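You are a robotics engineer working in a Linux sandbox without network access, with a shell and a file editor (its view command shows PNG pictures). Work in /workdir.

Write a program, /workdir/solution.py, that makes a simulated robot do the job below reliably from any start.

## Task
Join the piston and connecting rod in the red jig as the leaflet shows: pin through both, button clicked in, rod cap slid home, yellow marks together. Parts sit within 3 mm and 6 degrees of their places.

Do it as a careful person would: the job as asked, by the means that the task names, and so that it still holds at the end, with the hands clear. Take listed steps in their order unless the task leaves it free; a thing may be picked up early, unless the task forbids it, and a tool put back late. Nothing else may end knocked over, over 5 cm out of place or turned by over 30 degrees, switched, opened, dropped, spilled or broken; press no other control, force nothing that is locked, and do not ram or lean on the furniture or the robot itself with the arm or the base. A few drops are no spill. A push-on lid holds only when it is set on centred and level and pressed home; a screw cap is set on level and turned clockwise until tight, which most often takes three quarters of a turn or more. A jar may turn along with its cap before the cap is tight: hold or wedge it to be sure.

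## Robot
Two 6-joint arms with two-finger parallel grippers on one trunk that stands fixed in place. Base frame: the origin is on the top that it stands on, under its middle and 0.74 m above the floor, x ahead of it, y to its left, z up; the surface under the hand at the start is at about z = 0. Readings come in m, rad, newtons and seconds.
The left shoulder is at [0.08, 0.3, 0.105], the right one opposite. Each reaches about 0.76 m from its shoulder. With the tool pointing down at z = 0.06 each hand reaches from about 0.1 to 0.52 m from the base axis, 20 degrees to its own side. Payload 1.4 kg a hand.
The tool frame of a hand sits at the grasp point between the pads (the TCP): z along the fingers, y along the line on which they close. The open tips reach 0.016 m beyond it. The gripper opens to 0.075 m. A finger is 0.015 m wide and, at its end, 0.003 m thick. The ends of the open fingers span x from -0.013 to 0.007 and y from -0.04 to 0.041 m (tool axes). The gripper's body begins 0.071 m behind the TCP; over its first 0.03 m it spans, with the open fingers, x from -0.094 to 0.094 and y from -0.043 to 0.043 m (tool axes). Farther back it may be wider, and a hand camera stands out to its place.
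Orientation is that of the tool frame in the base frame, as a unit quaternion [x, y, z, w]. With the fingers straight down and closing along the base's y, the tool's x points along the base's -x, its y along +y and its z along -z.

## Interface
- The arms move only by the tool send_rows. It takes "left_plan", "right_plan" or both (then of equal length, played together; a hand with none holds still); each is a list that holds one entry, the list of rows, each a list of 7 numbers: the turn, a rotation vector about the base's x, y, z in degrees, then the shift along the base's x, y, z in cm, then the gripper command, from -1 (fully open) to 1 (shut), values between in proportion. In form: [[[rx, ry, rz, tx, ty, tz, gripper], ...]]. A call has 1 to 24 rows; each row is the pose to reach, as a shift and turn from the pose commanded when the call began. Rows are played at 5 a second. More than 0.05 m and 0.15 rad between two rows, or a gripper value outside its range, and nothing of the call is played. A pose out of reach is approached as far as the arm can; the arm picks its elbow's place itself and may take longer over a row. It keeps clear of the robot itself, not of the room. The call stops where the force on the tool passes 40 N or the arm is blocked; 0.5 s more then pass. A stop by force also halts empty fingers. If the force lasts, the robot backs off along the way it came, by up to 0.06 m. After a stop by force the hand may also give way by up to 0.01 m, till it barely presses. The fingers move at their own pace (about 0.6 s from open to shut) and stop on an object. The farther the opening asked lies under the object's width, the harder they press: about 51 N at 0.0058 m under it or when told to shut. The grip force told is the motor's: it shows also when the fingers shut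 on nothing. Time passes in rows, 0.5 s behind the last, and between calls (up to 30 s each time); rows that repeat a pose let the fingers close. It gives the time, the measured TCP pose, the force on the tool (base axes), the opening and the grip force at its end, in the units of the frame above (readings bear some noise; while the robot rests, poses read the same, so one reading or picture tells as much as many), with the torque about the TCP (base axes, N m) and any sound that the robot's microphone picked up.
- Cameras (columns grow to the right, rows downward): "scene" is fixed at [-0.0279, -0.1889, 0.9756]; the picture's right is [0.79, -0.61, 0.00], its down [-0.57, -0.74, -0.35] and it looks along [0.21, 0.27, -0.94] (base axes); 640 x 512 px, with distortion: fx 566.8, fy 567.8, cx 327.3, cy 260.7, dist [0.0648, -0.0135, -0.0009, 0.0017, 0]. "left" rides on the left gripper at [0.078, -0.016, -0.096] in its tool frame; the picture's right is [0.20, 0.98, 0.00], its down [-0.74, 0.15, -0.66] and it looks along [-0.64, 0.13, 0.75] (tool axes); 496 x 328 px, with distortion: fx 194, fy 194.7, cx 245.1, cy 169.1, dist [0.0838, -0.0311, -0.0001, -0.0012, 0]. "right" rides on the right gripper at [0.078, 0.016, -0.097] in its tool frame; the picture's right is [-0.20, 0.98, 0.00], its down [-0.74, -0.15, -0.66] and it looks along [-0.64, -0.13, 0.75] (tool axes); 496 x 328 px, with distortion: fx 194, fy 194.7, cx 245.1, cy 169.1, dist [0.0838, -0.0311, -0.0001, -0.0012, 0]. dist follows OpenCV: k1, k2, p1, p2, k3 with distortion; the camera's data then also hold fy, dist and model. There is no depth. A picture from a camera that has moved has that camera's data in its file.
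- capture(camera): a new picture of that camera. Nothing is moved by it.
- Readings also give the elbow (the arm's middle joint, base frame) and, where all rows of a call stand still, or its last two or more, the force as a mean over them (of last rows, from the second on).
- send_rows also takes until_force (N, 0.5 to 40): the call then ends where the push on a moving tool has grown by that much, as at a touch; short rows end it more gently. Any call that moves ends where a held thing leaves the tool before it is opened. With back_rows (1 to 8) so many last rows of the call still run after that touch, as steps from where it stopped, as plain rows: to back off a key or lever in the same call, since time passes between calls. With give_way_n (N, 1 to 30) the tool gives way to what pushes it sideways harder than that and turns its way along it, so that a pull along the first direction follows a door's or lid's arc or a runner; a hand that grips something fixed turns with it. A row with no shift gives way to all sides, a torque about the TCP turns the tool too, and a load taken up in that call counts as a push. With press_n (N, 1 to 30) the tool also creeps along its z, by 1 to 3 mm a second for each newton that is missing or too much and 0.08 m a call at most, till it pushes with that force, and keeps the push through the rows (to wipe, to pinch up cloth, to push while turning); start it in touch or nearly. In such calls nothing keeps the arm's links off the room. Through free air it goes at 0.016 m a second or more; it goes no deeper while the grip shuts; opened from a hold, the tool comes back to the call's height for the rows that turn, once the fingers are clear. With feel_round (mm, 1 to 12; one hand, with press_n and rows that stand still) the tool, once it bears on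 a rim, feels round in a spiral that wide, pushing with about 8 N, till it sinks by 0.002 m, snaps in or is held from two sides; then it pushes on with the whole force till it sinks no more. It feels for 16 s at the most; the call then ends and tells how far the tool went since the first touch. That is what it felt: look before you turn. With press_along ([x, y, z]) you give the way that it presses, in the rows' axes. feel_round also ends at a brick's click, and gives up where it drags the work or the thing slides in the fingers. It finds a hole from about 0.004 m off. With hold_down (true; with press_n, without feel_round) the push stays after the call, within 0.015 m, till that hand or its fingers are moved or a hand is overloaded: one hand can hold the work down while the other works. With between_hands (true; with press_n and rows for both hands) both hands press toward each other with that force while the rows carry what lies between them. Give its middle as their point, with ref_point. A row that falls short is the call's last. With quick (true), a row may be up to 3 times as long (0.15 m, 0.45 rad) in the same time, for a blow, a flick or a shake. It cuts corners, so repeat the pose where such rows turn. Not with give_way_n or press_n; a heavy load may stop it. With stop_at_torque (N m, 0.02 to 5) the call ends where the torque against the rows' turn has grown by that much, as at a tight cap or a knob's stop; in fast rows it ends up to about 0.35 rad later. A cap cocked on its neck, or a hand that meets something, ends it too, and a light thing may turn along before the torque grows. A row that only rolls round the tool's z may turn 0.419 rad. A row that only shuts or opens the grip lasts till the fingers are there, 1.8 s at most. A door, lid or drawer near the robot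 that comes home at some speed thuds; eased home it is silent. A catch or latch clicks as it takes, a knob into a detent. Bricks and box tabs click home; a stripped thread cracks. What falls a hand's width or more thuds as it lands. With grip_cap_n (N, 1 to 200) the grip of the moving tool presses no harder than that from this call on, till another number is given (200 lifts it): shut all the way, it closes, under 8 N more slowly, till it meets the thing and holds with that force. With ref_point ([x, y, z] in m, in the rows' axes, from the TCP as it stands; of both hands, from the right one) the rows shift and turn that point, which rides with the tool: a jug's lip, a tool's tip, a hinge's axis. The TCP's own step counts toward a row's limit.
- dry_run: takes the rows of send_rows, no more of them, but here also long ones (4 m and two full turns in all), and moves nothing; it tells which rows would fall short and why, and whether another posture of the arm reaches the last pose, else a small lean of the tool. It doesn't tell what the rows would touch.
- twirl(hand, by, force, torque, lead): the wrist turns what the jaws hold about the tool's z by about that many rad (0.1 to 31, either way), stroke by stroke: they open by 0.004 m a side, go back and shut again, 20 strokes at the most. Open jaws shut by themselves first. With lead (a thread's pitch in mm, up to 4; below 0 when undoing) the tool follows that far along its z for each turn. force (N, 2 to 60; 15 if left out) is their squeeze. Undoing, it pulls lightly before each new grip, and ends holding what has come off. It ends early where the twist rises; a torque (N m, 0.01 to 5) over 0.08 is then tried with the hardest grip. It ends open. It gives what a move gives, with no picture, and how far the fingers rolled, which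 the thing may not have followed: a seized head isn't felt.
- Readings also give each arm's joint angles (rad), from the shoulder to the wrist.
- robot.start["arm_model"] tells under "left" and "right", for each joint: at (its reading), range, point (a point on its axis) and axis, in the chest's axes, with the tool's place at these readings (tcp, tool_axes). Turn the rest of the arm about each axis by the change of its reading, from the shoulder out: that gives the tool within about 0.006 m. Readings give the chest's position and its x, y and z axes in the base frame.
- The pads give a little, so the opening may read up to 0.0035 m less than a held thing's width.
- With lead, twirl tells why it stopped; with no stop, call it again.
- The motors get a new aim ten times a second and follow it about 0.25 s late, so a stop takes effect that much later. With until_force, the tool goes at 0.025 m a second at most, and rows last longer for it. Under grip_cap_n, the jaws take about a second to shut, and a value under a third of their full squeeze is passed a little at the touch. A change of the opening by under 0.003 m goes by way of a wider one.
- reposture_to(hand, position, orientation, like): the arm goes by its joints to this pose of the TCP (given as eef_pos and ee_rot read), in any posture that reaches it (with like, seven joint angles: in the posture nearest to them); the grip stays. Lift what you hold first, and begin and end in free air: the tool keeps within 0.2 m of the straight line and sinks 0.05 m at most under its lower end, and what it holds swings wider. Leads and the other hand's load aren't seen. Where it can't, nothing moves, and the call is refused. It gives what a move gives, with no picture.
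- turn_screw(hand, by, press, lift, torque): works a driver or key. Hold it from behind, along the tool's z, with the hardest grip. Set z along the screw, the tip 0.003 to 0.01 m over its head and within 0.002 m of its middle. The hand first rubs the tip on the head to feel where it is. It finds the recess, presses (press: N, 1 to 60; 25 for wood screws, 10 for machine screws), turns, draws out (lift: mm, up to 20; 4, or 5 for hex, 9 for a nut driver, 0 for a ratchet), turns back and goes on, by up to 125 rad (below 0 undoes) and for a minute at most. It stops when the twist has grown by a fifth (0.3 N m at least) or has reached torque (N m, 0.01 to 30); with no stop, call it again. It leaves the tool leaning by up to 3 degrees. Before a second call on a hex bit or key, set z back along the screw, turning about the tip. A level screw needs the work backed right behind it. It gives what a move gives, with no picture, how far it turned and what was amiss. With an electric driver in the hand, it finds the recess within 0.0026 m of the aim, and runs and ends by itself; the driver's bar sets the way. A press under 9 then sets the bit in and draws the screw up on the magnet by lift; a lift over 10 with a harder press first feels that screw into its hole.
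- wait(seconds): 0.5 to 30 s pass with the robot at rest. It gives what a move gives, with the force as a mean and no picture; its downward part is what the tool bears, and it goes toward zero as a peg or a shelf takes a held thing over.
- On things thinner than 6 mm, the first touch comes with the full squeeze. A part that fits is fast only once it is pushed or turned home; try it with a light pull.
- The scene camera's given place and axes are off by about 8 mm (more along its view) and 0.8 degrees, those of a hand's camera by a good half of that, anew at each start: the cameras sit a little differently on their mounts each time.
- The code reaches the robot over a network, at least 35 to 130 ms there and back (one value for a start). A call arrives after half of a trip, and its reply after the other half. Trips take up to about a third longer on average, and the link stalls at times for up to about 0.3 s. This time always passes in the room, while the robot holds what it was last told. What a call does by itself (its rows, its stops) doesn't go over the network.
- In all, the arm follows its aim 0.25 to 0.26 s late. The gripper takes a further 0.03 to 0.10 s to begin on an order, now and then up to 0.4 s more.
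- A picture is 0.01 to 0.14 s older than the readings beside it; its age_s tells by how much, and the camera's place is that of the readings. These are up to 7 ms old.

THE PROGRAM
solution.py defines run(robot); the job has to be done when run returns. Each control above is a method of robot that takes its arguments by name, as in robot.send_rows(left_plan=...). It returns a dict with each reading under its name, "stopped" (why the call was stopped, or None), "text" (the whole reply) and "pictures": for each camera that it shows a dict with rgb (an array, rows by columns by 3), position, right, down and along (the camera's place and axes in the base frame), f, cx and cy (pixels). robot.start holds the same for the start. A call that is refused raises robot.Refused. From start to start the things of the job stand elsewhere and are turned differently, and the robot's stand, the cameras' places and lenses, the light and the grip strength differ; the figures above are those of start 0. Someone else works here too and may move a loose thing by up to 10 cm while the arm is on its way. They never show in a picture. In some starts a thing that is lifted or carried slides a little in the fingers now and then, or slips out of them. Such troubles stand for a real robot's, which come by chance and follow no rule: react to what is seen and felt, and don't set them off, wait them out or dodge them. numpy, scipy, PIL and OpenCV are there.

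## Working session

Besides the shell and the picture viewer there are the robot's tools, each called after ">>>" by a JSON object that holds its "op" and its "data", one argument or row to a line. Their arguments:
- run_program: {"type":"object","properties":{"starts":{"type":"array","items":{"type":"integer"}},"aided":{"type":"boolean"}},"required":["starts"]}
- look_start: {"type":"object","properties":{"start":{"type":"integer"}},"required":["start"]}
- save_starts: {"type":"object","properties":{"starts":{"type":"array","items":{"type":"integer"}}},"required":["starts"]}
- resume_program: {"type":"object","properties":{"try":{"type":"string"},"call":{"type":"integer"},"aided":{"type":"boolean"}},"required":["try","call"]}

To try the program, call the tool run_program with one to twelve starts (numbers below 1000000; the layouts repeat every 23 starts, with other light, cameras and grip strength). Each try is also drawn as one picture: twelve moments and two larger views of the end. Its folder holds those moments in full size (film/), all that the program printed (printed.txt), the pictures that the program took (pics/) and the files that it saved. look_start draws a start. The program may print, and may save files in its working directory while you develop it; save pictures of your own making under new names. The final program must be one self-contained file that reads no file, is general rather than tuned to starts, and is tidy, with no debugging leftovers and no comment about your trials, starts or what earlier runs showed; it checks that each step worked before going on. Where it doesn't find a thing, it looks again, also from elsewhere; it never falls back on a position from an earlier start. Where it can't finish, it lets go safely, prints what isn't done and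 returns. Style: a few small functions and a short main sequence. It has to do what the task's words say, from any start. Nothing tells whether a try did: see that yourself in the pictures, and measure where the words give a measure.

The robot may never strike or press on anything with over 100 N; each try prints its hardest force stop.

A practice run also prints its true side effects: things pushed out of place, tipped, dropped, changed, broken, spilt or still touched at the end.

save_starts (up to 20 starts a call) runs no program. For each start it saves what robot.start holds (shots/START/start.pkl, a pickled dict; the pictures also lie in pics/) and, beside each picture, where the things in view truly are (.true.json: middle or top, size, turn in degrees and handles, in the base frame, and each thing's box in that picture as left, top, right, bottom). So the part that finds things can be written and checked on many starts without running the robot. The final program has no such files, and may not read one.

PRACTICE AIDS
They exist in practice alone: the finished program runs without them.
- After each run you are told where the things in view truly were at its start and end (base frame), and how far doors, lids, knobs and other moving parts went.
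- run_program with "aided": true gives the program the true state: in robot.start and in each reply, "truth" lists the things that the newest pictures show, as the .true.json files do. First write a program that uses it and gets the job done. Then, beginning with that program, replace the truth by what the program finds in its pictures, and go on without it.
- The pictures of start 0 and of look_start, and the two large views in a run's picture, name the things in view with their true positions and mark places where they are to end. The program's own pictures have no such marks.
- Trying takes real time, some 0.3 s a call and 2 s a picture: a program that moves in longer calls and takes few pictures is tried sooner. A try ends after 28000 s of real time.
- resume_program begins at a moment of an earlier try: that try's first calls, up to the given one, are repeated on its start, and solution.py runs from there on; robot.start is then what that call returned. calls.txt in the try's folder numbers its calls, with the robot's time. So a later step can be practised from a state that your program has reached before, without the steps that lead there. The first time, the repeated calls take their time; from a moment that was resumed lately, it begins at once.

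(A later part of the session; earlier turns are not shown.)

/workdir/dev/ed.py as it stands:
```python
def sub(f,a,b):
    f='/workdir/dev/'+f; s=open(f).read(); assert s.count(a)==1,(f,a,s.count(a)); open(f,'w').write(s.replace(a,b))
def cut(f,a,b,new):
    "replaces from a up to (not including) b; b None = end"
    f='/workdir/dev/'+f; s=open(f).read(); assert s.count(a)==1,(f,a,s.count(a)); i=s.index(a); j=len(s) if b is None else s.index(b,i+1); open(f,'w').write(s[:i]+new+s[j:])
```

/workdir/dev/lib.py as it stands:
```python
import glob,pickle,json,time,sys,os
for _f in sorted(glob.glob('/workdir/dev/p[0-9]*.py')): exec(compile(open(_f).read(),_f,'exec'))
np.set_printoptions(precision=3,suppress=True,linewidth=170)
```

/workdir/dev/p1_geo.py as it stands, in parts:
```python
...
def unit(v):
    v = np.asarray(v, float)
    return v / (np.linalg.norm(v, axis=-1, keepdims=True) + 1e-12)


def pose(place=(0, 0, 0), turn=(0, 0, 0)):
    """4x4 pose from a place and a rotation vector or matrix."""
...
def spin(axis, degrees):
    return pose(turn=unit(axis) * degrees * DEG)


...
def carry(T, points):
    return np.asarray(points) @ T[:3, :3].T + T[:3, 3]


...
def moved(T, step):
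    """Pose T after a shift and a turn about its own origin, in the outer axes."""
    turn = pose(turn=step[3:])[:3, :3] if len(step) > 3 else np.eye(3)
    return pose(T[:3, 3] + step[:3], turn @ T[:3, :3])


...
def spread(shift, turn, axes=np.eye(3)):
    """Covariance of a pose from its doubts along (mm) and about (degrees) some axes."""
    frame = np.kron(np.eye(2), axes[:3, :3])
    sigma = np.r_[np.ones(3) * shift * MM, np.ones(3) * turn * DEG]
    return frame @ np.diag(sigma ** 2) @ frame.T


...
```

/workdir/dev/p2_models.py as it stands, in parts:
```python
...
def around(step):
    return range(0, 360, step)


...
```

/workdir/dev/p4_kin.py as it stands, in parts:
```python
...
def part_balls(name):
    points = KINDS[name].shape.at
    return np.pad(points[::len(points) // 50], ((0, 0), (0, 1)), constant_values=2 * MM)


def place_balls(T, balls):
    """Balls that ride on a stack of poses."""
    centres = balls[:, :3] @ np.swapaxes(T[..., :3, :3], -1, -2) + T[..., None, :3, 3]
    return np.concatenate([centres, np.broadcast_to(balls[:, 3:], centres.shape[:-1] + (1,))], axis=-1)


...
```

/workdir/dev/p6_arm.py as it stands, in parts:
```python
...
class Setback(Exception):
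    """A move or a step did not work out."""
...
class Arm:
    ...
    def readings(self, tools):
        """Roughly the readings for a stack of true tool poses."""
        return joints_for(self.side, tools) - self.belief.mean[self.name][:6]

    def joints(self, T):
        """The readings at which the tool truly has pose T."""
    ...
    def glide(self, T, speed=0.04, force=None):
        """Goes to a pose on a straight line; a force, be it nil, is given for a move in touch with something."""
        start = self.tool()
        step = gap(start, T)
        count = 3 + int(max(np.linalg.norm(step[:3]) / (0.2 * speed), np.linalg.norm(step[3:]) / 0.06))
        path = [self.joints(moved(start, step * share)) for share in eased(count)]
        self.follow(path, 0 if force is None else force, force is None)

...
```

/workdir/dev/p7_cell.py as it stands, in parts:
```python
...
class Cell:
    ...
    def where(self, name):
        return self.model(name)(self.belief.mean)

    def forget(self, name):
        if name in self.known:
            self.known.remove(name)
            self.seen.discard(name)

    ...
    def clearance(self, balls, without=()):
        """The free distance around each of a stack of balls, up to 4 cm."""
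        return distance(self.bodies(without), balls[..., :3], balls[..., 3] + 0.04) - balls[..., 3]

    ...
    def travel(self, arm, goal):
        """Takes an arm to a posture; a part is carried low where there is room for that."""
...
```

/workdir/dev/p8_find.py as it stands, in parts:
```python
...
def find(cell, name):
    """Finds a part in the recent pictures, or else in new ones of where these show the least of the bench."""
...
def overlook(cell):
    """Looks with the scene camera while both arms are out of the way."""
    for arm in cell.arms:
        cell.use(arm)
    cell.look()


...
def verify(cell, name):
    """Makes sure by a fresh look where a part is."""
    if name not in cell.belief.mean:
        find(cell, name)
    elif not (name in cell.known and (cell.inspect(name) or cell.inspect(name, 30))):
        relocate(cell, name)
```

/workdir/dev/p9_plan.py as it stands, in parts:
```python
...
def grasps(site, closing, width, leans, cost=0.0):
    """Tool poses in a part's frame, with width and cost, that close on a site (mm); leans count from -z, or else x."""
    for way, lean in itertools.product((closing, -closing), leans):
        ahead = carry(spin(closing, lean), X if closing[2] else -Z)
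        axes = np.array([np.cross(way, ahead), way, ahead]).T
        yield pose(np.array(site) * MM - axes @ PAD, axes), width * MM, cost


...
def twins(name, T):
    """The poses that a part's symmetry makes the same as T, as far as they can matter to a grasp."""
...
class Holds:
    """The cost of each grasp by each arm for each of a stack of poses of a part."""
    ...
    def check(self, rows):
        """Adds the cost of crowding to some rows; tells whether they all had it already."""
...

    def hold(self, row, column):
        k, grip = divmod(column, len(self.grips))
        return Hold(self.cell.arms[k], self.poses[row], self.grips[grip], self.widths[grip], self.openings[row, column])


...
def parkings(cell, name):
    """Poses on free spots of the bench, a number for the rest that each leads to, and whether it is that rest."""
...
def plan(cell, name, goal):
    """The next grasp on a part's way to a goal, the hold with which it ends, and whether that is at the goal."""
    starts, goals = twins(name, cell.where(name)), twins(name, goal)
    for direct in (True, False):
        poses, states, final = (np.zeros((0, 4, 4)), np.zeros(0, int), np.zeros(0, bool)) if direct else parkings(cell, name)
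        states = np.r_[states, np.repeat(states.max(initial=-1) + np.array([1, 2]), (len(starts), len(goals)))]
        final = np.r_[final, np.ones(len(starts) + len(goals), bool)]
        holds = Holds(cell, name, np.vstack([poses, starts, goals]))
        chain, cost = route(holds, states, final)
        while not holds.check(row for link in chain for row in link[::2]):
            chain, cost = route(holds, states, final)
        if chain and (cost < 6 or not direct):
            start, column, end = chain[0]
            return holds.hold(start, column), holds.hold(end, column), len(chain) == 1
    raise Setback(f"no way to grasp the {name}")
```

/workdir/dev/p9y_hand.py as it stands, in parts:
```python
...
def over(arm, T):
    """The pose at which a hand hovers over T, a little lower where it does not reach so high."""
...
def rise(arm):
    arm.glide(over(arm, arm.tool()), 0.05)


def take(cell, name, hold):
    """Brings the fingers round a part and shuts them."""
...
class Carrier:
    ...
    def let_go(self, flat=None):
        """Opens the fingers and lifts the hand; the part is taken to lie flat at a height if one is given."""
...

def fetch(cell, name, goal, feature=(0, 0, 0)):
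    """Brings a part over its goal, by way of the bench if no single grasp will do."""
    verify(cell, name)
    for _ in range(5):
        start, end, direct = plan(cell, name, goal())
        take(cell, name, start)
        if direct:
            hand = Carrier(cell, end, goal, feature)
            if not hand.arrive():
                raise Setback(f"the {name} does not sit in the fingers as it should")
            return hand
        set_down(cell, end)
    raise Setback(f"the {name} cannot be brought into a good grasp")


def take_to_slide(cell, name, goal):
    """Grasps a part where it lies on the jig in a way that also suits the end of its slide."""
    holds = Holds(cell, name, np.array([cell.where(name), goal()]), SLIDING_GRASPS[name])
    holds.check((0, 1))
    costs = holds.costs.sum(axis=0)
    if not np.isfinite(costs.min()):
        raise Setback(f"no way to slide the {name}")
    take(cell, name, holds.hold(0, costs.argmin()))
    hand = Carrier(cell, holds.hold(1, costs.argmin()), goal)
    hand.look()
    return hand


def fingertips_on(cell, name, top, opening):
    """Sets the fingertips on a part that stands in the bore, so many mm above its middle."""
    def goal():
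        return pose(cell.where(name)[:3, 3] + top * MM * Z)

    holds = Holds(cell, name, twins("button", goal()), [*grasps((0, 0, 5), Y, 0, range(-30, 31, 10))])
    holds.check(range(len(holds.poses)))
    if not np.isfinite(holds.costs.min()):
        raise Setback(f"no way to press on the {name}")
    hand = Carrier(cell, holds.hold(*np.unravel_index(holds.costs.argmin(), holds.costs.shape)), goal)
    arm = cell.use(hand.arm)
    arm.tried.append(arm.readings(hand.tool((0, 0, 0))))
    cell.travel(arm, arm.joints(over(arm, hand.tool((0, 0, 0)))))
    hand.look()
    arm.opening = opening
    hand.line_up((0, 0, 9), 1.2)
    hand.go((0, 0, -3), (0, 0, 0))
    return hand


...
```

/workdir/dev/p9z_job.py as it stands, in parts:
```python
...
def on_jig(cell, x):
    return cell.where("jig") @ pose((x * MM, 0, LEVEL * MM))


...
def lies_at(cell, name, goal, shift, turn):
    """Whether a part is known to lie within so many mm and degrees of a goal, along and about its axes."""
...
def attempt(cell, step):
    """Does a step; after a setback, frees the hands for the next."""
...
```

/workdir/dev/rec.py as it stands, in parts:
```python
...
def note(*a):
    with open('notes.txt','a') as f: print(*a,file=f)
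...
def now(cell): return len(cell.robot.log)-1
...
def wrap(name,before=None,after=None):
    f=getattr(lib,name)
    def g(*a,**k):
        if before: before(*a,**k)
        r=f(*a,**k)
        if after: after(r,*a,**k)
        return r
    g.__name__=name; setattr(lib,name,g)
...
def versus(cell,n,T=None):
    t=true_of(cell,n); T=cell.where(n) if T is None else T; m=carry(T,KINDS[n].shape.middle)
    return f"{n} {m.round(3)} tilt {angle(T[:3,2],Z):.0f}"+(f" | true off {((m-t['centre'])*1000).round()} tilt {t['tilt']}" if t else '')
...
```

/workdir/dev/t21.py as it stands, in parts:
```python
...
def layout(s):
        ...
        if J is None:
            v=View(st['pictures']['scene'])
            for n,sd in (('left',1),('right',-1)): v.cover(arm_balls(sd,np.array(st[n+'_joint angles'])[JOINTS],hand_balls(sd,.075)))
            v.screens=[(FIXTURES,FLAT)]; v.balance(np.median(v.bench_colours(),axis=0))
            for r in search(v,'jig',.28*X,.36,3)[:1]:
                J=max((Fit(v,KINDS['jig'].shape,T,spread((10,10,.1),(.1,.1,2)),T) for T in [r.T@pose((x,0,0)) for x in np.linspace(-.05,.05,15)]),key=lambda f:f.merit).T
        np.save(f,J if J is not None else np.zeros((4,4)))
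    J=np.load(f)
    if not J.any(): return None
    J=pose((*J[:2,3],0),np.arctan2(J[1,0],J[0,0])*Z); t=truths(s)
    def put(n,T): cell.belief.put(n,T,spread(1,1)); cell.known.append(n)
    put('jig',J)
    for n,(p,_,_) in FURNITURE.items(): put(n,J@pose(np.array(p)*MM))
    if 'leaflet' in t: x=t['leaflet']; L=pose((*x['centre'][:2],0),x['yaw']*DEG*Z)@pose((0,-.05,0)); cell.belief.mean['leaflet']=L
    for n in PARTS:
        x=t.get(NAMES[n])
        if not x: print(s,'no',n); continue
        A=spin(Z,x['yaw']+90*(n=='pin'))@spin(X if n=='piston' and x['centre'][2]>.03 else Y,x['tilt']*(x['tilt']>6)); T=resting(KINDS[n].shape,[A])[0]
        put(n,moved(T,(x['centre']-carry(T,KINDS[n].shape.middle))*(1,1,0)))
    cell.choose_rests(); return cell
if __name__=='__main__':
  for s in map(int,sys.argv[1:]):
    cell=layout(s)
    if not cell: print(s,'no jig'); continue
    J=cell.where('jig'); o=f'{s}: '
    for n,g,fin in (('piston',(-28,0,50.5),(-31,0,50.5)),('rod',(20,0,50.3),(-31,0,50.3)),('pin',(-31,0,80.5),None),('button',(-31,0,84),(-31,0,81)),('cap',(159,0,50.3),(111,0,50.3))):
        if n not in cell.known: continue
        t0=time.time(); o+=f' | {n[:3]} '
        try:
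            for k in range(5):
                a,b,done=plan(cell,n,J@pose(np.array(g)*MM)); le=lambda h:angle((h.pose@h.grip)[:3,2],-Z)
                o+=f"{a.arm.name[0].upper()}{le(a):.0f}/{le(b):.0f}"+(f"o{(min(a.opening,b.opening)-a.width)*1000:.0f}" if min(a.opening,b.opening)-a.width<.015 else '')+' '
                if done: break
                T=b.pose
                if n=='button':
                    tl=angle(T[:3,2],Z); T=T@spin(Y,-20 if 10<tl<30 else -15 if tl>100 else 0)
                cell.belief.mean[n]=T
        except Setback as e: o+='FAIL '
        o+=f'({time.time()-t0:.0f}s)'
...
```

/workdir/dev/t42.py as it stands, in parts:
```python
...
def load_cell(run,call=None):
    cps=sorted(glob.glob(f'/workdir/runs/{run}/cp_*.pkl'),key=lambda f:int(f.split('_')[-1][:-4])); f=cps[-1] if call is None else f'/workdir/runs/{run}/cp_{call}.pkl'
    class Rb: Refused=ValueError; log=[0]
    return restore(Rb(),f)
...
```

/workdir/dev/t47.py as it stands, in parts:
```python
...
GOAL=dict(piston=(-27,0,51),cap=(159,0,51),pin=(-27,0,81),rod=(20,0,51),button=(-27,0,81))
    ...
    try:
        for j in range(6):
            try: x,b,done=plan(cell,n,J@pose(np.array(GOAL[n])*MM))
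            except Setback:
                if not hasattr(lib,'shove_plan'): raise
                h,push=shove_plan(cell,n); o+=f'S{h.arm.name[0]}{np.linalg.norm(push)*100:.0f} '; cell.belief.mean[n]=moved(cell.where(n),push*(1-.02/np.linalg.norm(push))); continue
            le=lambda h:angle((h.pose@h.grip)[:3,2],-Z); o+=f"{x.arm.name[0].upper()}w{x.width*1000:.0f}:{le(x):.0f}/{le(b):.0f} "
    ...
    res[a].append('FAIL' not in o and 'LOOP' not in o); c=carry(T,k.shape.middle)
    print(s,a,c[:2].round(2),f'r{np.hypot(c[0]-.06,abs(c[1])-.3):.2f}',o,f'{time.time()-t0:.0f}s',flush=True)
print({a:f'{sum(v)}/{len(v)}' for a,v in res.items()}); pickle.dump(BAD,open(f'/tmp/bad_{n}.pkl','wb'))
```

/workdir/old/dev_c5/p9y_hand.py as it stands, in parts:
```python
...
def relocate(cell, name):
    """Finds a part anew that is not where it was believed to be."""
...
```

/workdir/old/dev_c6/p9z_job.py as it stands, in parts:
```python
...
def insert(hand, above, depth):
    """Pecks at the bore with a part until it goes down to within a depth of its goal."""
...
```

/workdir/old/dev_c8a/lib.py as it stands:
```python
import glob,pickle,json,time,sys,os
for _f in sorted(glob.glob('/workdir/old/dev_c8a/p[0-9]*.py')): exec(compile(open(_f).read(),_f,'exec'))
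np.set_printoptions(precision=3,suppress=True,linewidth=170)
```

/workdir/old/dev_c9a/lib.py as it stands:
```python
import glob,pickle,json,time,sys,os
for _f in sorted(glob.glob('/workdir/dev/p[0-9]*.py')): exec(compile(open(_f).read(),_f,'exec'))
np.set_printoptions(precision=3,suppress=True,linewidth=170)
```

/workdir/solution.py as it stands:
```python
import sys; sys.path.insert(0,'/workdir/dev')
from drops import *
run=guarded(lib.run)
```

```bash
cd /workdir/dev; python - <<'E'
from ed import *
sub('p9_plan.py','''    def hold(self, row, column):''','''    def checked_costs(self):
        self.check(range(len(self.poses)))
        return self.costs

    def hold(self, row, column):''')
cut('p9_plan.py','''    raise Setback(f"no way to grasp the {name}")''',None,'''    return None


NUDGES = [row for turn in range(0, 180, 45) for row in grasps((0, 0, 0), carry(spin(Z, turn), X), 0, range(-40, 41, 20))]


def plan_nudge(cell, name):
    """How the fingertips come down beside a part, and the push that leaves it best placed for a grasp."""
    T, options = cell.where(name), []
    points = carry(T, KINDS[name].shape.at)
    middle = np.r_[points.mean(axis=0)[:2], max(0.35 * points[:, 2].max(), 12 * MM)]
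    for heading, length in itertools.product(around(30), (0.05, 0.1)):
        way = carry(spin(Z, heading), X)
        start = pose(middle + way * (np.min((points - middle) @ way) - 0.02))
        parts, tips = (np.array([moved(A, way * reach * share) for share in (0.3, 0.6, 1)])
                       for A, reach in ((T, length), (start, length + 0.012)))
        if cell.clearance(place_balls(parts, part_balls(name)), [name]).min() > -3 * MM:
            holds = Holds(cell, None, start[None], NUDGES)
            costs = holds.checked_costs()[0] + Holds(cell, name, tips, NUDGES).checked_costs().max(axis=0)
            if np.isfinite(costs.min()):
                afterwards = min(Holds(cell, name, twins(name, parts[-1])).checked_costs().min(), 20)
                cost = costs.min() + afterwards + 20 * np.linalg.norm(parts[-1, :2, 3] - (0.25, 0))
                options.append((cost, holds.hold(0, costs.argmin()), gap(start, tips[-1])[:3]))
    if not options:
        raise Setback(f"no way to grasp the {name}")
    return min(options, key=lambda option: option[0])[1:]
''')
sub('p9_plan.py','''    """The next grasp on a part's way to a goal, the hold with which it ends, and whether that is at the goal."""''',
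'''    """The next grasp on a part's way to a goal, if any, the hold with which it ends, and whether that is at the goal."""''')
cut('p9y_hand.py','def fetch(','''        take(cell, name, start)''','''def nudge(cell, name):
    """Pushes a part along the bench with the fingertips, out of a place where it cannot be grasped."""
    hold, push = plan_nudge(cell, name)
    arm, T = cell.use(hold.arm), hold.pose @ hold.grip
    arm.tried.append(arm.readings(T))
    cell.travel(arm, arm.joints(over(arm, T)))
    arm.opening = hold.opening
    arm.glide(T, 0.03)
    cell.belief.put(name, moved(cell.where(name), push), spread(10, 10))
    arm.glide(moved(T, push), 0.025, 2 * unit(push))
    arm.glide(moved(T, push - 0.01 * unit(push)))
    rise(arm)
    arm.opening = 0.075
    relocate(cell, name)


def fetch(cell, name, goal, feature=(0, 0, 0)):
    """Brings a part over its goal, by way of the bench if no single grasp will do."""
    verify(cell, name)
    for _ in range(5):
        if not (link := plan(cell, name, goal())):
            nudge(cell, name)
            continue
        start, end, direct = link
''')
sub('p9y_hand.py','''    holds.check((0, 1))
    costs = holds.costs.sum(axis=0)
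''','''    costs = holds.checked_costs().sum(axis=0)
''')
sub('p9y_hand.py','''    holds.check(range(len(holds.poses)))
    if not np.isfinite(holds.costs.min()):''','''    if not np.isfinite(holds.checked_costs().min()):''')
sub('t47.py','''            try: x,b,done=plan(cell,n,J@pose(np.array(GOAL[n])*MM))
            except Setback:
                if not hasattr(lib,'shove_plan'): raise
                h,push=shove_plan(cell,n)''','''            try: x,b,done=plan(cell,n,J@pose(np.array(GOAL[n])*MM))
            except TypeError:
                h,push=plan_nudge(cell,n)''')
sub('t47.py','push*(1-.02/','push*(1-.012/')
sub('t47.py',"for j in range(6)","for j in range(8)")
sub('t47.py',"    print(s,a,c[:2]","    if 'S' in o or 'FAIL' in o or 'LOOP' in o: print(s,a,c[:2]")
sub('t21.py',"except Setback as e","except (Setback,TypeError) as e")
E
cat > t48.py <<'E'
from t42 import *
for run in ('024_start0','024_start3'):
    cell=load_cell(run); J=cell.where('jig'); n='piston'
    for j in range(5):
        t0=time.time(); L=plan(cell,n,J@pose((-.027,0,.051)))
        if not L:
            h,push=plan_nudge(cell,n); print(run,'nudge',h.arm.name,h.pose[:3,3],(h.pose@h.grip)[:3,2],push,h.opening,time.time()-t0); cell.belief.mean[n]=moved(cell.where(n),push*(1-.012/np.linalg.norm(push))); continue
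        print(run,L[0].arm.name,L[0].width,L[1].pose[:3,3],L[2]); cell.belief.mean[n]=L[1].pose
        if L[2]: break
E
./r t48.py; (timeout 500 ./r t47.py cap 60 1 .04 > /tmp/a.txt 2>&1 &) ; timeout 500 ./r t47.py piston 98 1 .07; sleep 3; cat /tmp/a.txt
```

```text
024_start0 left 0.0508 [0.352 0.462 0.029] False
024_start0 left 0.0508 [0.089 0.121 0.038] False
024_start0 left 0.0436 [0.196 0.187 0.051] True
024_start3 nudge left [0.192 0.322 0.027] [-0.242 -0.242 -0.94 ] [-0.    -0.112  0.   ] 0.018000000000000002 3.8217689990997314
024_start3 left 0.0436 [0.152 0.014 0.038] False
024_start3 left 0.0436 [0.263 0.084 0.051] True
11 crownup [0.41 0.38] r0.36 Sl11 Sl11 Lw51:35/55 Lw44:50/40  8s
0 crownup [0.22 0.48] r0.25 Sl11 Lw51:45/45 Lw44:50/40  3s
0 crownup [0.33 0.37] r0.28 Sl11 Lw51:35/55 Lw44:50/40  5s
0 crownup [0.31 0.44] r0.28 Sl11 Sl6 Lw51:35/55 Lw44:50/40 Lw44:10/10  8s
8 crownup [0.28 0.47] r0.28 Sl6 Lw51:35/55 Lw44:50/40 Lw44:10/10  4s
0 r130 [0.16 0.29] r0.10 FAIL 2s
4 crownup [0.07 0.1 ] r0.20 Sl6 Lw51:35/55 Lw44:50/40 Lw44:10/10  8s
21 r130 [0.41 0.56] r0.44 Sl11 Lw50:10/50 Rw44:50/40 Lw44:10/10  3s
21 crownup [0.4  0.48] r0.39 Sl11 Sl11 Lw51:35/55 Lw44:50/40  9s
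20 crownup [ 0.01 -0.14] r0.17 Sr6 Rw51:35/55 Rw44:50/40  6s
20 crownup [ 0.12 -0.11] r0.20 Sr6 Rw51:35/55 Rw44:50/40 Rw44:10/10  6s
{'flat': '14/14', 'r40': '14/14', 'side': '14/14', 'side2': '14/14', 'r130': '13/14', 'crowndown': '14/14', 'crownup': '14/14'}
12 archup [ 0.4  -0.18] r0.36 Sr11 Sr6 Sr6 Sl6 Sr6 Sl6 Sr6 Sl6 LOOP 48s
6 archdown [ 0.13 -0.08] r0.23 Sr6 Lw20:45/45 Lw20:50/40 Lw20:10/10  12s
7 archup [ 0.26 -0.3 ] r0.20 Sr11 Rw20:45/45 Rw20:50/40  7s
2 flipped [ 0.09 -0.1 ] r0.20 Sr6 Rw20:45/45 Lw20:50/40 Rw20:0/0  8s
22 archup [ 0.05 -0.11] r0.19 Sr11 Rw20:45/45 Rw20:50/40  8s
```

```bash
cd /workdir/dev; cat > exer.py <<'E'
"practice only: puts the cap into odd rests and nudges parts"
from rec import *
import rec
rec.LIMIT=480
S=int(os.getcwd().split('start')[-1])
ODD=dict(flipped=spin(X,180),archdown=spin(Y,90),archup=spin(Y,-90))
def upset(cell):
    a={2:'flipped',4:'archdown',8:'archup',10:'archdown',13:'flipped',18:'archup'}[S%23]; k=KINDS['cap']; note('UPSET',a)
    keep=lib.PARKINGS['cap']; lib.PARKINGS['cap']=[[ODD[a]]]; P=parkings(cell,'cap')[0]; lib.PARKINGS['cap']=keep
    H=Holds(cell,'cap',P); lean=np.abs(np.abs((P[:,None]@H.grips)[...,2,2])-.707)<.13; c=np.where(np.hstack([lean,lean]),H.costs,np.inf).min(1)
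    rows=np.argsort(c)[:12]; H.check(rows); c=np.where(np.hstack([lean,lean]),H.costs,np.inf).min(1); T=P[rows[c[rows].argmin()]]
    hand=lib.fetch(cell,'cap',lambda:T); hand.go((0,0,6)); hand.go((0,0,-3),(0,0,0)); hand.let_go()
    cell.belief.mean['cap']=T; cell.views=[]; cell.forget('cap'); lib.overlook(cell); lib.find(cell,'cap')
def back(cell): lib.lay(cell,'cap',lambda:on_jig(cell,159),(0,0,0))
def nudges(cell):
    for n in ('piston','pin','button','rod'):
        if n in cell.known and carry(cell.where(n),KINDS[n].shape.points)[:,2].min()<.003:
            lib.verify(cell,n); a=cell.where(n); h,p=plan_nudge(cell,n); note('NUDGE',versus(cell,n),p,(h.pose@h.grip)[:3,2]); lib.nudge(cell,n); note('NUDGED',versus(cell,n),gap(a,cell.where(n))[:3])
            if n!='piston': break
def job(robot):
    cell=Cell(robot)
    for step in (lib.survey,lib.find_parts,upset,back): lib.attempt(cell,step)
    if not lies_at(cell,'cap',on_jig(cell,159),(9,9,3),10): lib.attempt(cell,back)
    lib.attempt(cell,nudges)
E
cat >> rec.py <<'E'
wrap('nudge',lambda cell,name:note(f'nudge {name} c{now(cell)}'))
E
printf "import sys; sys.path.insert(0,'/workdir/dev')\nfrom exer import *\nrun=guarded(job)\n" > /workdir/solution.py; cd /workdir/runs/024_start0 && python -c "
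import sys; sys.path.insert(0,'/workdir'); import solution; print('ok')"
```

```text
ok
```

>>> {"op": "run_program", "data": {
  "starts": [2,4,8,10,13,18],
  "aided": true
}}

```text
start 2: the program ran to its end; ended at 674 s after 151 calls; force stops 0; side effects: none; picture: runs/025_start2/film.png
truly, at the start (base frame, m): piston middle [0.271, 0.202, 0.038], turned -153.0 degrees; connecting rod middle [0.348, -0.009, 0.01], turned -88.0 degrees; gudgeon pin middle [0.322, -0.369, 0.024], turned -99.0 degrees; rod cap middle [0.117, -0.058, 0.01], turned 43.0 degrees; pin button middle [0.275, -0.066, 0.008], turned -93.0 degrees; scraper ring carton middle [0.573, 0.439, 0.04], turned -96.0 degrees; rod nut carton middle [0.563, -0.449, 0.027], turned -88.0 degrees; leaflet middle [0.524, 0.024, 0.133], turned -87.0 degrees; scraper ring carton middle [0.573, 0.532, 0.04], turned -86.0 degrees; rod nut carton middle [0.574, -0.537, 0.027], turned -87.0 degrees; rod nut carton middle [0.558, -0.625, 0.027], turned -86.0 degrees; scraper ring carton middle [0.57, 0.625, 0.04], turned -87.0 degrees
truly, at the end (base frame, m): piston middle [0.334, 0.117, 0.038], turned -134.0 degrees; connecting rod middle [0.35, -0.016, 0.01], turned -90.0 degrees; gudgeon pin middle [0.319, -0.275, 0.024], turned -92.0 degrees; rod cap middle [0.205, -0.115, 0.052], turned -90.0 degrees; pin button middle [0.275, -0.066, 0.008], turned -93.0 degrees; rod nut carton middle [0.563, -0.449, 0.027], turned -88.0 degrees; rod nut carton middle [0.574, -0.537, 0.027], turned -87.0 degrees; leaflet middle [0.524, 0.024, 0.133], turned -87.0 degrees; rod nut carton middle [0.558, -0.625, 0.027], turned -86.0 degrees
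Setback: the right arm was held up: out of reach.
Setback: the right arm was held up: out of reach.

start 4: the program ran to its end; ended at 980 s after 212 calls; force stops 0; side effects: none; picture: runs/025_start4/film.png
truly, at the start (base frame, m): piston middle [0.154, 0.143, 0.038], turned -163.0 degrees; connecting rod middle [0.368, 0.143, 0.01], turned -74.0 degrees; gudgeon pin middle [0.157, -0.182, 0.024], turned 37.0 degrees; rod cap middle [0.173, -0.051, 0.01], turned 138.0 degrees; pin button middle [0.323, -0.244, 0.008], turned 76.0 degrees; rod nut carton middle [0.613, -0.299, 0.027], turned -88.0 degrees; rod nut carton middle [0.624, -0.387, 0.027], turned -87.0 degrees; rod nut carton middle [0.608, -0.475, 0.027], turned -86.0 degrees; leaflet middle [0.584, 0.057, 0.133], turned -83.0 degrees; scraper ring carton middle [0.623, 0.589, 0.04], turned -96.0 degrees
truly, at the end (base frame, m): piston middle [0.138, 0.038, 0.038], turned 173.0 degrees; connecting rod middle [0.368, 0.143, 0.01], turned -74.0 degrees; gudgeon pin middle [0.133, -0.139, 0.024], turned 47.0 degrees; rod cap middle [0.255, 0.036, 0.052], turned -88.0 degrees; pin button middle [0.323, -0.244, 0.008], turned 76.0 degrees

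start 8: the program ran to its end; ended at 1403 s after 257 calls; force stops 0; side effects: none; picture: runs/025_start8/film.png
truly, at the start (base frame, m): piston middle [0.32, 0.404, 0.039], turned 65.0 degrees; connecting rod middle [0.367, -0.039, 0.01], turned -67.0 degrees; gudgeon pin middle [0.078, -0.142, 0.024], turned 74.0 degrees; rod cap middle [0.224, -0.157, 0.01], turned -85.0 degrees; pin button middle [0.327, -0.264, 0.008], turned -63.0 degrees; rod nut carton middle [0.613, -0.399, 0.027], turned -88.0 degrees; leaflet middle [0.566, 0.044, 0.133], turned -94.0 degrees; scraper ring carton middle [0.623, 0.489, 0.04], turned -96.0 degrees; rod nut carton middle [0.608, -0.575, 0.027], turned -86.0 degrees; scraper ring carton middle [0.623, 0.582, 0.04], turned -86.0 degrees; scraper ring carton middle [0.62, 0.675, 0.04], turned -87.0 degrees
truly, at the end (base frame, m): piston middle [0.397, 0.365, 0.038], turned 102.0 degrees; connecting rod middle [0.367, -0.039, 0.01], turned -67.0 degrees; gudgeon pin middle [0.078, -0.142, 0.024], turned 74.0 degrees; rod cap middle [0.255, -0.065, 0.052], turned -90.0 degrees; pin button middle [0.327, -0.264, 0.008], turned -63.0 degrees
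Setback: the cap is not under the hand.
Setback: the right arm was held up: out of reach.

start 10: the program ran to its end; ended at 964 s after 211 calls; force stops 0; side effects: none; picture: runs/025_start10/film.png
truly, at the start (base frame, m): piston middle [0.354, 0.298, 0.038], turned 1.0 degrees; connecting rod middle [0.155, 0.04, 0.01], turned 92.0 degrees; gudgeon pin middle [0.339, 0.035, 0.009], turned -88.0 degrees; rod cap middle [0.414, -0.263, 0.01], turned -2.0 degrees; pin button middle [0.419, -0.17, 0.008], turned -165.0 degrees; leaflet middle [0.547, 0.084, 0.133], turned -84.0 degrees; rod nut carton middle [0.613, -0.399, 0.027], turned -88.0 degrees; rod nut carton middle [0.608, -0.575, 0.027], turned -86.0 degrees; scraper ring carton middle [0.623, 0.582, 0.04], turned -86.0 degrees; scraper ring carton middle [0.62, 0.675, 0.04], turned -87.0 degrees
truly, at the end (base frame, m): piston middle [0.355, 0.197, 0.038], turned 0.0 degrees; connecting rod middle [0.155, 0.04, 0.01], turned 92.0 degrees; gudgeon pin middle [0.339, -0.03, 0.01], turned -90.0 degrees; rod cap middle [0.256, -0.064, 0.052], turned -90.0 degrees; pin button middle [0.417, -0.269, 0.008], turned -151.0 degrees; leaflet middle [0.547, 0.084, 0.133], turned -84.0 degrees

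start 13: the program ran to its end; ended at 340 s after 90 calls; force stops 0; side effects: none; picture: runs/025_start13/film.png
truly, at the start (base frame, m): piston middle [0.147, -0.009, 0.038], turned -175.0 degrees; connecting rod middle [0.379, -0.115, 0.01], turned -73.0 degrees; gudgeon pin middle [0.195, -0.482, 0.009], turned -89.0 degrees; rod cap middle [0.403, -0.419, 0.01], turned 172.0 degrees; pin button middle [0.156, -0.513, 0.008], turned -39.0 degrees; leaflet middle [0.588, -0.181, 0.133], turned -86.0 degrees; scraper ring carton middle [0.623, 0.289, 0.04], turned -96.0 degrees; scraper ring carton middle [0.623, 0.382, 0.04], turned -86.0 degrees; scraper ring carton middle [0.62, 0.475, 0.04], turned -87.0 degrees; rod nut carton middle [0.613, -0.599, 0.027], turned -88.0 degrees
truly, at the end (base frame, m): piston middle [0.147, -0.009, 0.038], turned -175.0 degrees; connecting rod middle [0.379, -0.115, 0.01], turned -73.0 degrees; gudgeon pin middle [0.195, -0.482, 0.009], turned -89.0 degrees; rod cap middle [0.254, -0.264, 0.052], turned -90.0 degrees; pin button middle [0.156, -0.513, 0.008], turned -39.0 degrees; scraper ring carton middle [0.623, 0.289, 0.04], turned -96.0 degrees
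Setback: the right arm was held up: stopped in row 1 (right hand): the held thing left the tool; the commanded pose is now the measured one.
To report: the cap slipped from the fingers and was dropped.
Setback: the right arm was held up: out of reach.

start 18: the program ran to its end; ended at 343 s after 87 calls; force stops 0; side effects: none; picture: runs/025_start18/film.png
truly, at the start (base frame, m): piston middle [0.159, 0.305, 0.025], turned 5.0 degrees; connecting rod middle [0.357, -0.012, 0.01], turned -89.0 degrees; gudgeon pin middle [0.384, -0.228, 0.024], turned -117.0 degrees; rod cap middle [0.184, -0.147, 0.01], turned 41.0 degrees; pin button middle [0.187, -0.288, 0.008], turned -70.0 degrees; rod nut carton middle [0.613, -0.399, 0.027], turned -88.0 degrees; leaflet middle [0.571, 0.077, 0.133], turned -93.0 degrees; scraper ring carton middle [0.623, 0.489, 0.04], turned -96.0 degrees; rod nut carton middle [0.608, -0.575, 0.027], turned -86.0 degrees; scraper ring carton middle [0.623, 0.582, 0.04], turned -86.0 degrees; scraper ring carton middle [0.62, 0.675, 0.04], turned -87.0 degrees
truly, at the end (base frame, m): piston middle [0.159, 0.305, 0.025], turned 5.0 degrees; connecting rod middle [0.357, -0.012, 0.01], turned -89.0 degrees; gudgeon pin middle [0.384, -0.228, 0.024], turned -117.0 degrees; rod cap middle [0.255, -0.065, 0.052], turned -89.0 degrees; pin button middle [0.187, -0.288, 0.008], turned -70.0 degrees; leaflet middle [0.571, 0.077, 0.133], turned -93.0 degrees
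Setback: the right arm was held up: stopped in row 1 (right hand): the held thing left the tool; the commanded pose is now the measured one.
To report: the cap slipped from the fingers and was dropped.
Setback: no way to grasp the piston.
```

```bash
cd /workdir/dev; for s in 2 4 8 10 13 18; do echo "== $s"; awk '/^STEP upset/{f=1} f' ../runs/025_start$s/notes.txt | grep -E "^(STEP|UPSET|take|confirm|set_down|NUDGE|PRINT|after|  width|Trace)" | sed -E 's/  +/ /g; s/\[ /[/g; s/ \]/]/g' | cut -c1-135; done; ./r t38.py 025 | cut -c1-200
```

```text
== 2
STEP upset call 64
UPSET flipped
take cap right lean 10 open 24 c66 cap [0.107 -0.058 0.007] tilt 0 | true off [-10. -0. -3.] tilt 0
PRINT Setback: the right arm was held up: out of reach.
after c73: 
STEP back call 73
take cap right lean 10 open 24 c75 cap [0.106 -0.058 0.008] tilt 0 | true off [-11. 0. -2.] tilt 0
PRINT Setback: the right arm was held up: out of reach.
after c81: 
STEP back call 81
take cap right lean 10 open 24 c84 cap [0.106 -0.057 0.008] tilt 0 | true off [-11. 1. -2.] tilt 0
 width 10.4 in hand [1.1 0. 0.7 0. 1.6 0.]
set_down lean 10 at [0.309 -0.224 0.01] tilt 0
confirm True c103 cap [0.3 -0.237 0.007] tilt 0 | true off [-14. -2. -3.] tilt 0
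take cap right lean 0 open 39 c103 cap [0.3 -0.237 0.007] tilt 0 | true off [-14. -2. -3.] tilt 0
 width 19.8 in hand [0.3 0. 0.8 0. 1.8 0.]
after c120: cap [159.2 0.2 50.7] [0.2 0.2 -0.1] cap[318. -63. 14.]t0
STEP nudges call 120
NUDGE piston [0.261 0.2 0.038] tilt 23 | true off [-10. -2. -0.] tilt 23 [0.056 -0.097 0.] [0. 0. -1.]
confirm True c137 piston [0.324 0.114 0.036] tilt 31 | true off [-10. -3. -2.] tilt 31
NUDGED piston [0.324 0.114 0.036] tilt 31 | true off [-10. -3. -2.] tilt 31 [0.064 -0.087 -0.002]
NUDGE pin [0.307 -0.37 0.023] tilt 0 | true off [-15. -1. -1.] tilt 0 [0. 0.112 0.] [0. 0. -1.]
confirm True c151 pin [0.304 -0.277 0.023] tilt 0 | true off [-15. -2. -1.] tilt 0
NUDGED pin [0.304 -0.277 0.023] tilt 0 | true off [-15. -2. -1.] tilt 0 [-0.003 0.093 0.]
after c151: cap [159.2 0.3 50.8] [0.2 0.2 -0.1] cap[233. -127. 14.]t0
== 4
STEP upset call 51
UPSET archdown
take cap left lean 0 open 39 c53 cap [0.168 -0.052 0.009] tilt 0 | true off [-5. -1. -1.] tilt 0
 width 19.8 in hand [-1.1 0. 1.1 0. 1. 0.]
set_down lean 0 at [0.067 0.496 0.01] tilt 0
confirm True c77 cap [0.08 0.506 0.009] tilt 0 | true off [-20. -4. -1.] tilt 0
take cap left lean 40 open 39 c77 cap [0.08 0.506 0.009] tilt 0 | true off [-20. -4. -1.] tilt 0
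 width 19.9 in hand [-0.8 0. 0.3 0. -2.3 0.]
set_down lean 50 at [0.137 0.491 0.038] tilt 90
confirm True c96 cap [0.129 0.506 0.037] tilt 90 | true off [-18. -3. -1.] tilt 90
take cap left lean 45 open 38 c96 cap [0.129 0.506 0.037] tilt 90 | true off [-18. -3. -1.] tilt 90
 width 19.8 in hand [0. 0. 0.2 0. -1.7 0.]
confirm False c116 cap [-0.093 -0.226 0.016] tilt 90 | true off [-196. -735. 2.] tilt 90
confirm True c124 cap [0.083 0.505 0.013] tilt 90 | true off [-20. -4. -1.] tilt 90
after c124: 
STEP back call 124
take cap left lean 45 open 38 c126 cap [0.084 0.505 0.013] tilt 90 | true off [-19. -4. -1.] tilt 90
 width 19.8 in hand [0.6 0. -0.6 0. 1.4 0.]
set_down lean 45 at [0.395 0.242 0.038] tilt 90
confirm True c145 cap [0.407 0.253 0.035] tilt 90 | true off [-11. 1. -3.] tilt 90
take cap left lean 50 open 39 c145 cap [0.407 0.253 0.035] tilt 90 | true off [-11. 1. -3.] tilt 90
 width 19.8 in hand [1.8 0. 1.2 0. 4.5 0.]
set_down lean 40 at [0.355 0.522 0.01] tilt 0
confirm True c163 cap [0.347 0.513 0.008] tilt 1 | true off [-18. -1. -2.] tilt 0
take cap left lean 1 open 39 c163 cap [0.347 0.513 0.008] tilt 1 | true off [-18. -1. -2.] tilt 0
 width 19.7 in hand [-2.2 0. 2. 0. 3.2 0.]
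after c184: cap [158.1 -0.4 50.6] [0.2 0.2 1.4] cap[109. 99. 14.]t0
STEP nudges call 184
NUDGE piston [0.143 0.139 0.038] tilt 37 | true off [-11. -4. -0.] tilt 38 [-0. -0.112 0.] [0. 0. -1.]
confirm True c198 piston [0.13 0.034 0.038] tilt 22 | true off [-8. -4. 0.] tilt 23
NUDGED piston [0.13 0.034 0.038] tilt 22 | true off [-8. -4. 0.] tilt 23 [-0.014 -0.104 0.001]
NUDGE pin [0.153 -0.184 0.024] tilt 0 | true off [-4. -2. 0.] tilt 0 [-0.031 0.054 0.] [0. 0. -1.]
confirm True c212 pin [0.129 -0.144 0.024] tilt 1 | true off [-4. -5. -0.] tilt 0
NUDGED pin [0.129 -0.144 0.024] tilt 1 | true off [-4. -5. -0.] tilt 0 [-0.024 0.04 -0.001]
after c212: cap [158.4 -0.3 50.6] [-0.2 0.5 1.6] cap[4. 117. 14.]t0
== 8
STEP upset call 52
UPSET archup
take cap right lean 1 open 39 c55 cap [0.218 -0.156 0.007] tilt 1 | true off [-6. 1. -3.] tilt 0
 width 19.7 in hand [-1.1 0. -0.1 0. -1.9 0.]
set_down lean 0 at [0.424 -0.184 0.01] tilt 0
confirm True c72 cap [0.411 -0.183 0.007] tilt 0 | true off [-7. 4. -3.] tilt 0
take cap right lean 40 open 39 c72 cap [0.411 -0.183 0.007] tilt 0 | true off [-7. 4. -3.] tilt 0
 width 19.8 in hand [-0.1 0. 1.7 0. 3.9 0.]
set_down lean 50 at [0.124 -0.109 0.038] tilt 90
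confirm True c96 cap [0.137 -0.104 0.035] tilt 89 | true off [-6. 0. -3.] tilt 90
take cap right lean 14 open 38 c96 cap [0.137 -0.104 0.035] tilt 89 | true off [-6. 0. -3.] tilt 90
 width 19.8 in hand [-0.5 0. 0.9 0. 1.9 0.]
set_down lean 15 at [0.128 0.055 0.038] tilt 90
confirm True c115 cap [0.136 0.068 0.036] tilt 90 | true off [-8. -0. -2.] tilt 90
take cap left lean 45 open 38 c115 cap [0.136 0.068 0.036] tilt 90 | true off [-8. -0. -2.] tilt 90
 width 19.8 in hand [0.1 0. -0.9 0. -5.3 0.]
confirm True c143 cap [0.402 0.41 0.013] tilt 90 | true off [-13. 1. -1.] tilt 90
after c143: 
STEP back call 143
take cap left lean 45 open 38 c145 cap [0.402 0.41 0.013] tilt 90 | true off [-13. 1. -1.] tilt 90
confirm True c160 cap [0.46 0.349 0.013] tilt 90 | true off [-13. 3. -1.] tilt 90
PRINT Setback: the cap is not under the hand.
after c160: 
STEP back call 160
confirm True c177 cap [0.41 0.264 0.013] tilt 90 | true off [-12. 1. -1.] tilt 90
take cap left lean 45 open 38 c177 cap [0.41 0.264 0.013] tilt 90 | true off [-12. 1. -1.] tilt 90
 width 19.8 in hand [0.8 0. 0.9 0. -0.2 0.]
set_down lean 45 at [0.404 0.141 0.038] tilt 90
confirm True c195 cap [0.408 0.16 0.034] tilt 90 | true off [-9. 3. -4.] tilt 90
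take cap left lean 50 open 39 c195 cap [0.408 0.16 0.034] tilt 90 | true off [-9. 3. -4.] tilt 90
 width 19.7 in hand [0.4 0. -0. 0. 1.9 0.]
set_down lean 40 at [0.419 0.241 0.01] tilt 0
confirm True c213 cap [0.406 0.244 0.007] tilt 0 | true off [-12. 1. -3.] tilt 0
take cap left lean 10 open 39 c213 cap [0.406 0.244 0.007] tilt 0 | true off [-12. 1. -3.] tilt 0
 width 19.7 in hand [-1.8 0. 0.4 0. 2. 0.]
after c232: cap [159.1 -0.1 50.7] [-0.3 0.5 0.2] cap[468. -70. 13.]t0
STEP nudges call 232
NUDGE piston [0.307 0.404 0.039] tilt 12 | true off [-13. 0. -0.] tilt 12 [0.056 -0.097 0.] [0. 0. -1.]
confirm True c247 piston [0.385 0.367 0.038] tilt 83 | true off [-12. 2. -0.] tilt 82
NUDGED piston [0.385 0.367 0.038] tilt 83 | true off [-12. 2. -0.] tilt 82 [0.076 -0.037 -0.001]
NUDGE pin [0.071 -0.143 0.023] tilt 0 | true off [-7. -1. -1.] tilt 0 [0.097 0.056 0.] [0. 0. -1.]
PRINT Setback: the right arm was held up: out of reach.
after c257: cap [159.1 -0.1 50.7] [-0.3 0.5 0.2] cap[428. -147. 14.]t0
== 10
STEP upset call 52
UPSET archdown
take cap right lean 1 open 39 c54 cap [0.42 -0.263 0.006] tilt 1 | true off [6. 0. -4.] tilt 0
 width 19.8 in hand [-1. 0. 1.1 0. -2. 0.]
set_down lean 0 at [0.386 -0.185 0.01] tilt 0
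confirm True c72 cap [0.371 -0.184 0.007] tilt 1 | true off [3. 3. -3.] tilt 0
take cap right lean 40 open 39 c72 cap [0.371 -0.184 0.007] tilt 1 | true off [3. 3. -3.] tilt 0
 width 19.8 in hand [-2.2 0. 0.8 0. 0.6 0.]
set_down lean 50 at [0.377 -0.087 0.038] tilt 90
confirm True c95 cap [0.369 -0.097 0.036] tilt 90 | true off [4. 1. -2.] tilt 90
take cap left lean 45 open 38 c95 cap [0.369 -0.097 0.036] tilt 90 | true off [4. 1. -2.] tilt 90
 width 19.8 in hand [-0.8 0. 0.7 0. -9.9 0.]
confirm True c119 cap [0.367 0.411 0.013] tilt 89 | true off [3. 1. -1.] tilt 90
after c119: 
STEP back call 119
take cap left lean 44 open 38 c121 cap [0.366 0.41 0.013] tilt 89 | true off [2. 0. -1.] tilt 90
 width 19.8 in hand [0.7 0. 0.4 0. 0.7 0.]
set_down lean 45 at [0.411 0.337 0.038] tilt 90
confirm True c143 cap [0.417 0.327 0.037] tilt 89 | true off [3. -1. -1.] tilt 90
take cap left lean 49 open 39 c143 cap [0.417 0.327 0.037] tilt 89 | true off [3. -1. -1.] tilt 90
 width 19.8 in hand [0.1 0. 0.2 0. 3.6 0.]
set_down lean 40 at [0.36 0.396 0.01] tilt 0
confirm True c161 cap [0.367 0.41 0.008] tilt 1 | true off [4. 2. -2.] tilt 0
take cap left lean 10 open 39 c161 cap [0.367 0.41 0.008] tilt 1 | true off [4. 2. -2.] tilt 0
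 width 19.8 in hand [-0.5 0. 0.9 0. -0. 0.]
after c181: cap [158.4 0.5 50.6] [-0. 0.4 -0.1] cap[362. -99. 14.]t0
STEP nudges call 181
NUDGE piston [0.357 0.298 0.038] tilt 1 | true off [3. -0. -0.] tilt 1 [-0. -0.112 0.] [0. 0. -1.]
confirm True c197 piston [0.359 0.197 0.037] tilt 37 | true off [4. 0. -1.] tilt 38
NUDGED piston [0.359 0.197 0.037] tilt 37 | true off [4. 0. -1.] tilt 38 [0.002 -0.101 -0.]
NUDGE pin [0.343 0.035 0.008] tilt 90 | true off [4. 0. -1.] tilt 90 [-0. -0.062 0.] [0. 0. -1.]
confirm True c211 pin [0.343 -0.029 0.01] tilt 90 | true off [4. 1. -0.] tilt 90
NUDGED pin [0.343 -0.029 0.01] tilt 90 | true off [4. 1. -0.] tilt 90 [0.001 -0.064 0.001]
after c211: cap [158.2 0.4 50.5] [-0.1 0.4 -0.1] cap[261. -100. 14.]t0
== 13
STEP upset call 43
UPSET flipped
take cap right lean 0 open 39 c45 cap [0.398 -0.417 0.008] tilt 0 | true off [-5. 2. -2.] tilt 0
 width 19.8 in hand [-1.4 0. 1.8 0. 0. 0.]
set_down lean 0 at [0.345 -0.385 0.01] tilt 0
PRINT Setback: the right arm was held up: stopped in row 1 (right hand): the held thing left the tool; the commanded pose is now the me
PRINT To report: the cap slipped from the fingers and was dropped.
after c60: 
STEP back call 60
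take cap right lean 2 open 39 c62 cap [0.4 -0.422 0.01] tilt 2 | true off [-6. 3. 0.] tilt 0
 width 19.8 in hand [0.1 0. 0.5 0. 13. 0.]
after c83: cap [157.8 -0.2 51.] [0.2 -0. 0.9] cap[256. 105. 14.]t0
STEP nudges call 83
NUDGE piston [0.14 -0.01 0.04] tilt 1 | true off [-7. -1. 2.] tilt 1 [0.097 0.056 0.] [0. 0. -1.]
PRINT Setback: the right arm was held up: out of reach.
after c90: cap [157.8 -0.2 51.] [0.2 -0. 0.9] cap[256. 105. 14.]t0
== 18
STEP upset call 42
UPSET archup
take cap right lean 1 open 39 c44 cap [0.189 -0.146 0.008] tilt 1 | true off [5. 1. -2.] tilt 0
 width 19.7 in hand [-0.5 0. 0.6 0. -2.9 0.]
set_down lean 0 at [0.164 -0.016 0.01] tilt 0
PRINT Setback: the right arm was held up: stopped in row 1 (right hand): the held thing left the tool; the commanded pose is now the me
PRINT To report: the cap slipped from the fingers and was dropped.
confirm True c66 cap [0.195 -0.167 0.011] tilt 5 | true off [6. 2. -2.] tilt 5
after c66: 
STEP back call 66
take cap right lean 5 open 39 c68 cap [0.195 -0.167 0.011] tilt 5 | true off [6. 2. -2.] tilt 5
 width 19.7 in hand [0.6 0. -0.6 0. 4.9 0.]
after c85: cap [158. -0.3 50.8] [0.1 0. 1.3] cap[370. 95. 27.]t0
STEP nudges call 85
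PRINT Setback: no way to grasp the piston.
after c87: cap [158. -0.3 50.8] [0.1 0. 1.3] cap[370. 95. 27.]t0
025_start13 53 cap stopped in row 1 (right hand):
     49 send_rows 246.9 9 [0.4024, -0.4556, 0.0205] 0.0381 0.1 [([0.403, -0.419, 0.01], 0)]
     50 send_rows 248.4 5 [0.4033, -0.4541, 0.0211] 0.0198 58.1 [([0.403, -0.419, 0.01], 0)]
     51 send_rows 250.9 9 [0.4035, -0.453, 0.068] 0.0 44.7 [([0.406, -0.425, 0.01], 0)]
     52 capture None 0 None None None [([0.406, -0.425, 0.01], 0)]
     53 send_rows 255.7 24 [0.4041, -0.4537, 0.0681] 0.0 44.4 [([0.406, -0.425, 0.01], 0)]
     54 reposture_to 256.5 0 [0.4041, -0.4538, 0.068] 0.0 44.4 [([0.406, -0.425, 0.01], 0)]
025_start13 88 right row 7 (row 7: the arm would meet the robot's body; short by 0.008 m and 0.0 rad) [0.0904, -0.0383, 0.0632] [ 1.45  0.15  1.91  1.06  1.54 -0.08]
025_start18 53 cap stopped in row 1 (right hand):
     49 send_rows 246.0 5 [0.2014, -0.1779, 0.0202] 0.0379 0.1 [([0.184, -0.147, 0.01], 0)]
     50 send_rows 247.7 5 [0.2014, -0.1779, 0.0202] 0.0197 57.3 [([0.183, -0.147, 0.01], 0)]
     51 send_rows 249.9 8 [0.2005, -0.1787, 0.0708] 0.0 43.6 [([0.189, -0.169, 0.013], 5)]
     52 capture None 0 None None None [([0.189, -0.169, 0.013], 5)]
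     53 send_rows 255.4 24 [0.2013, -0.1786, 0.0712] 0.0 43.5 [([0.189, -0.169, 0.013], 5)]
     54 reposture_to 256.2 0 [0.2015, -0.1787, 0.0712] 0.0 44.1 [([0.189, -0.169, 0.013], 5)]
025_start2 71 right row 6 (row 6: the arm would meet the robot's body; short by 0.004 m and 0.0 rad) [0.1159, -0.0408, 0.03] [ 1.4   0.01  2.18  0.8   1.44 -0.87]
025_start2 79 right row 6 (row 6: the arm would meet the robot's body; short by 0.005 m and 0.0 rad) [0.1156, -0.0401, 0.0333] [ 1.4   0.    2.18  0.8   1.44 -0.87]
025_start8 256 right row 2 (row 2: the arm would meet the robot's body; short by 0.005 m and 0.017 rad) [0.0481, -0.1503, 0.0804] [ 1.93 -0.46  2.35  1.22  1.57 -1.19]
```

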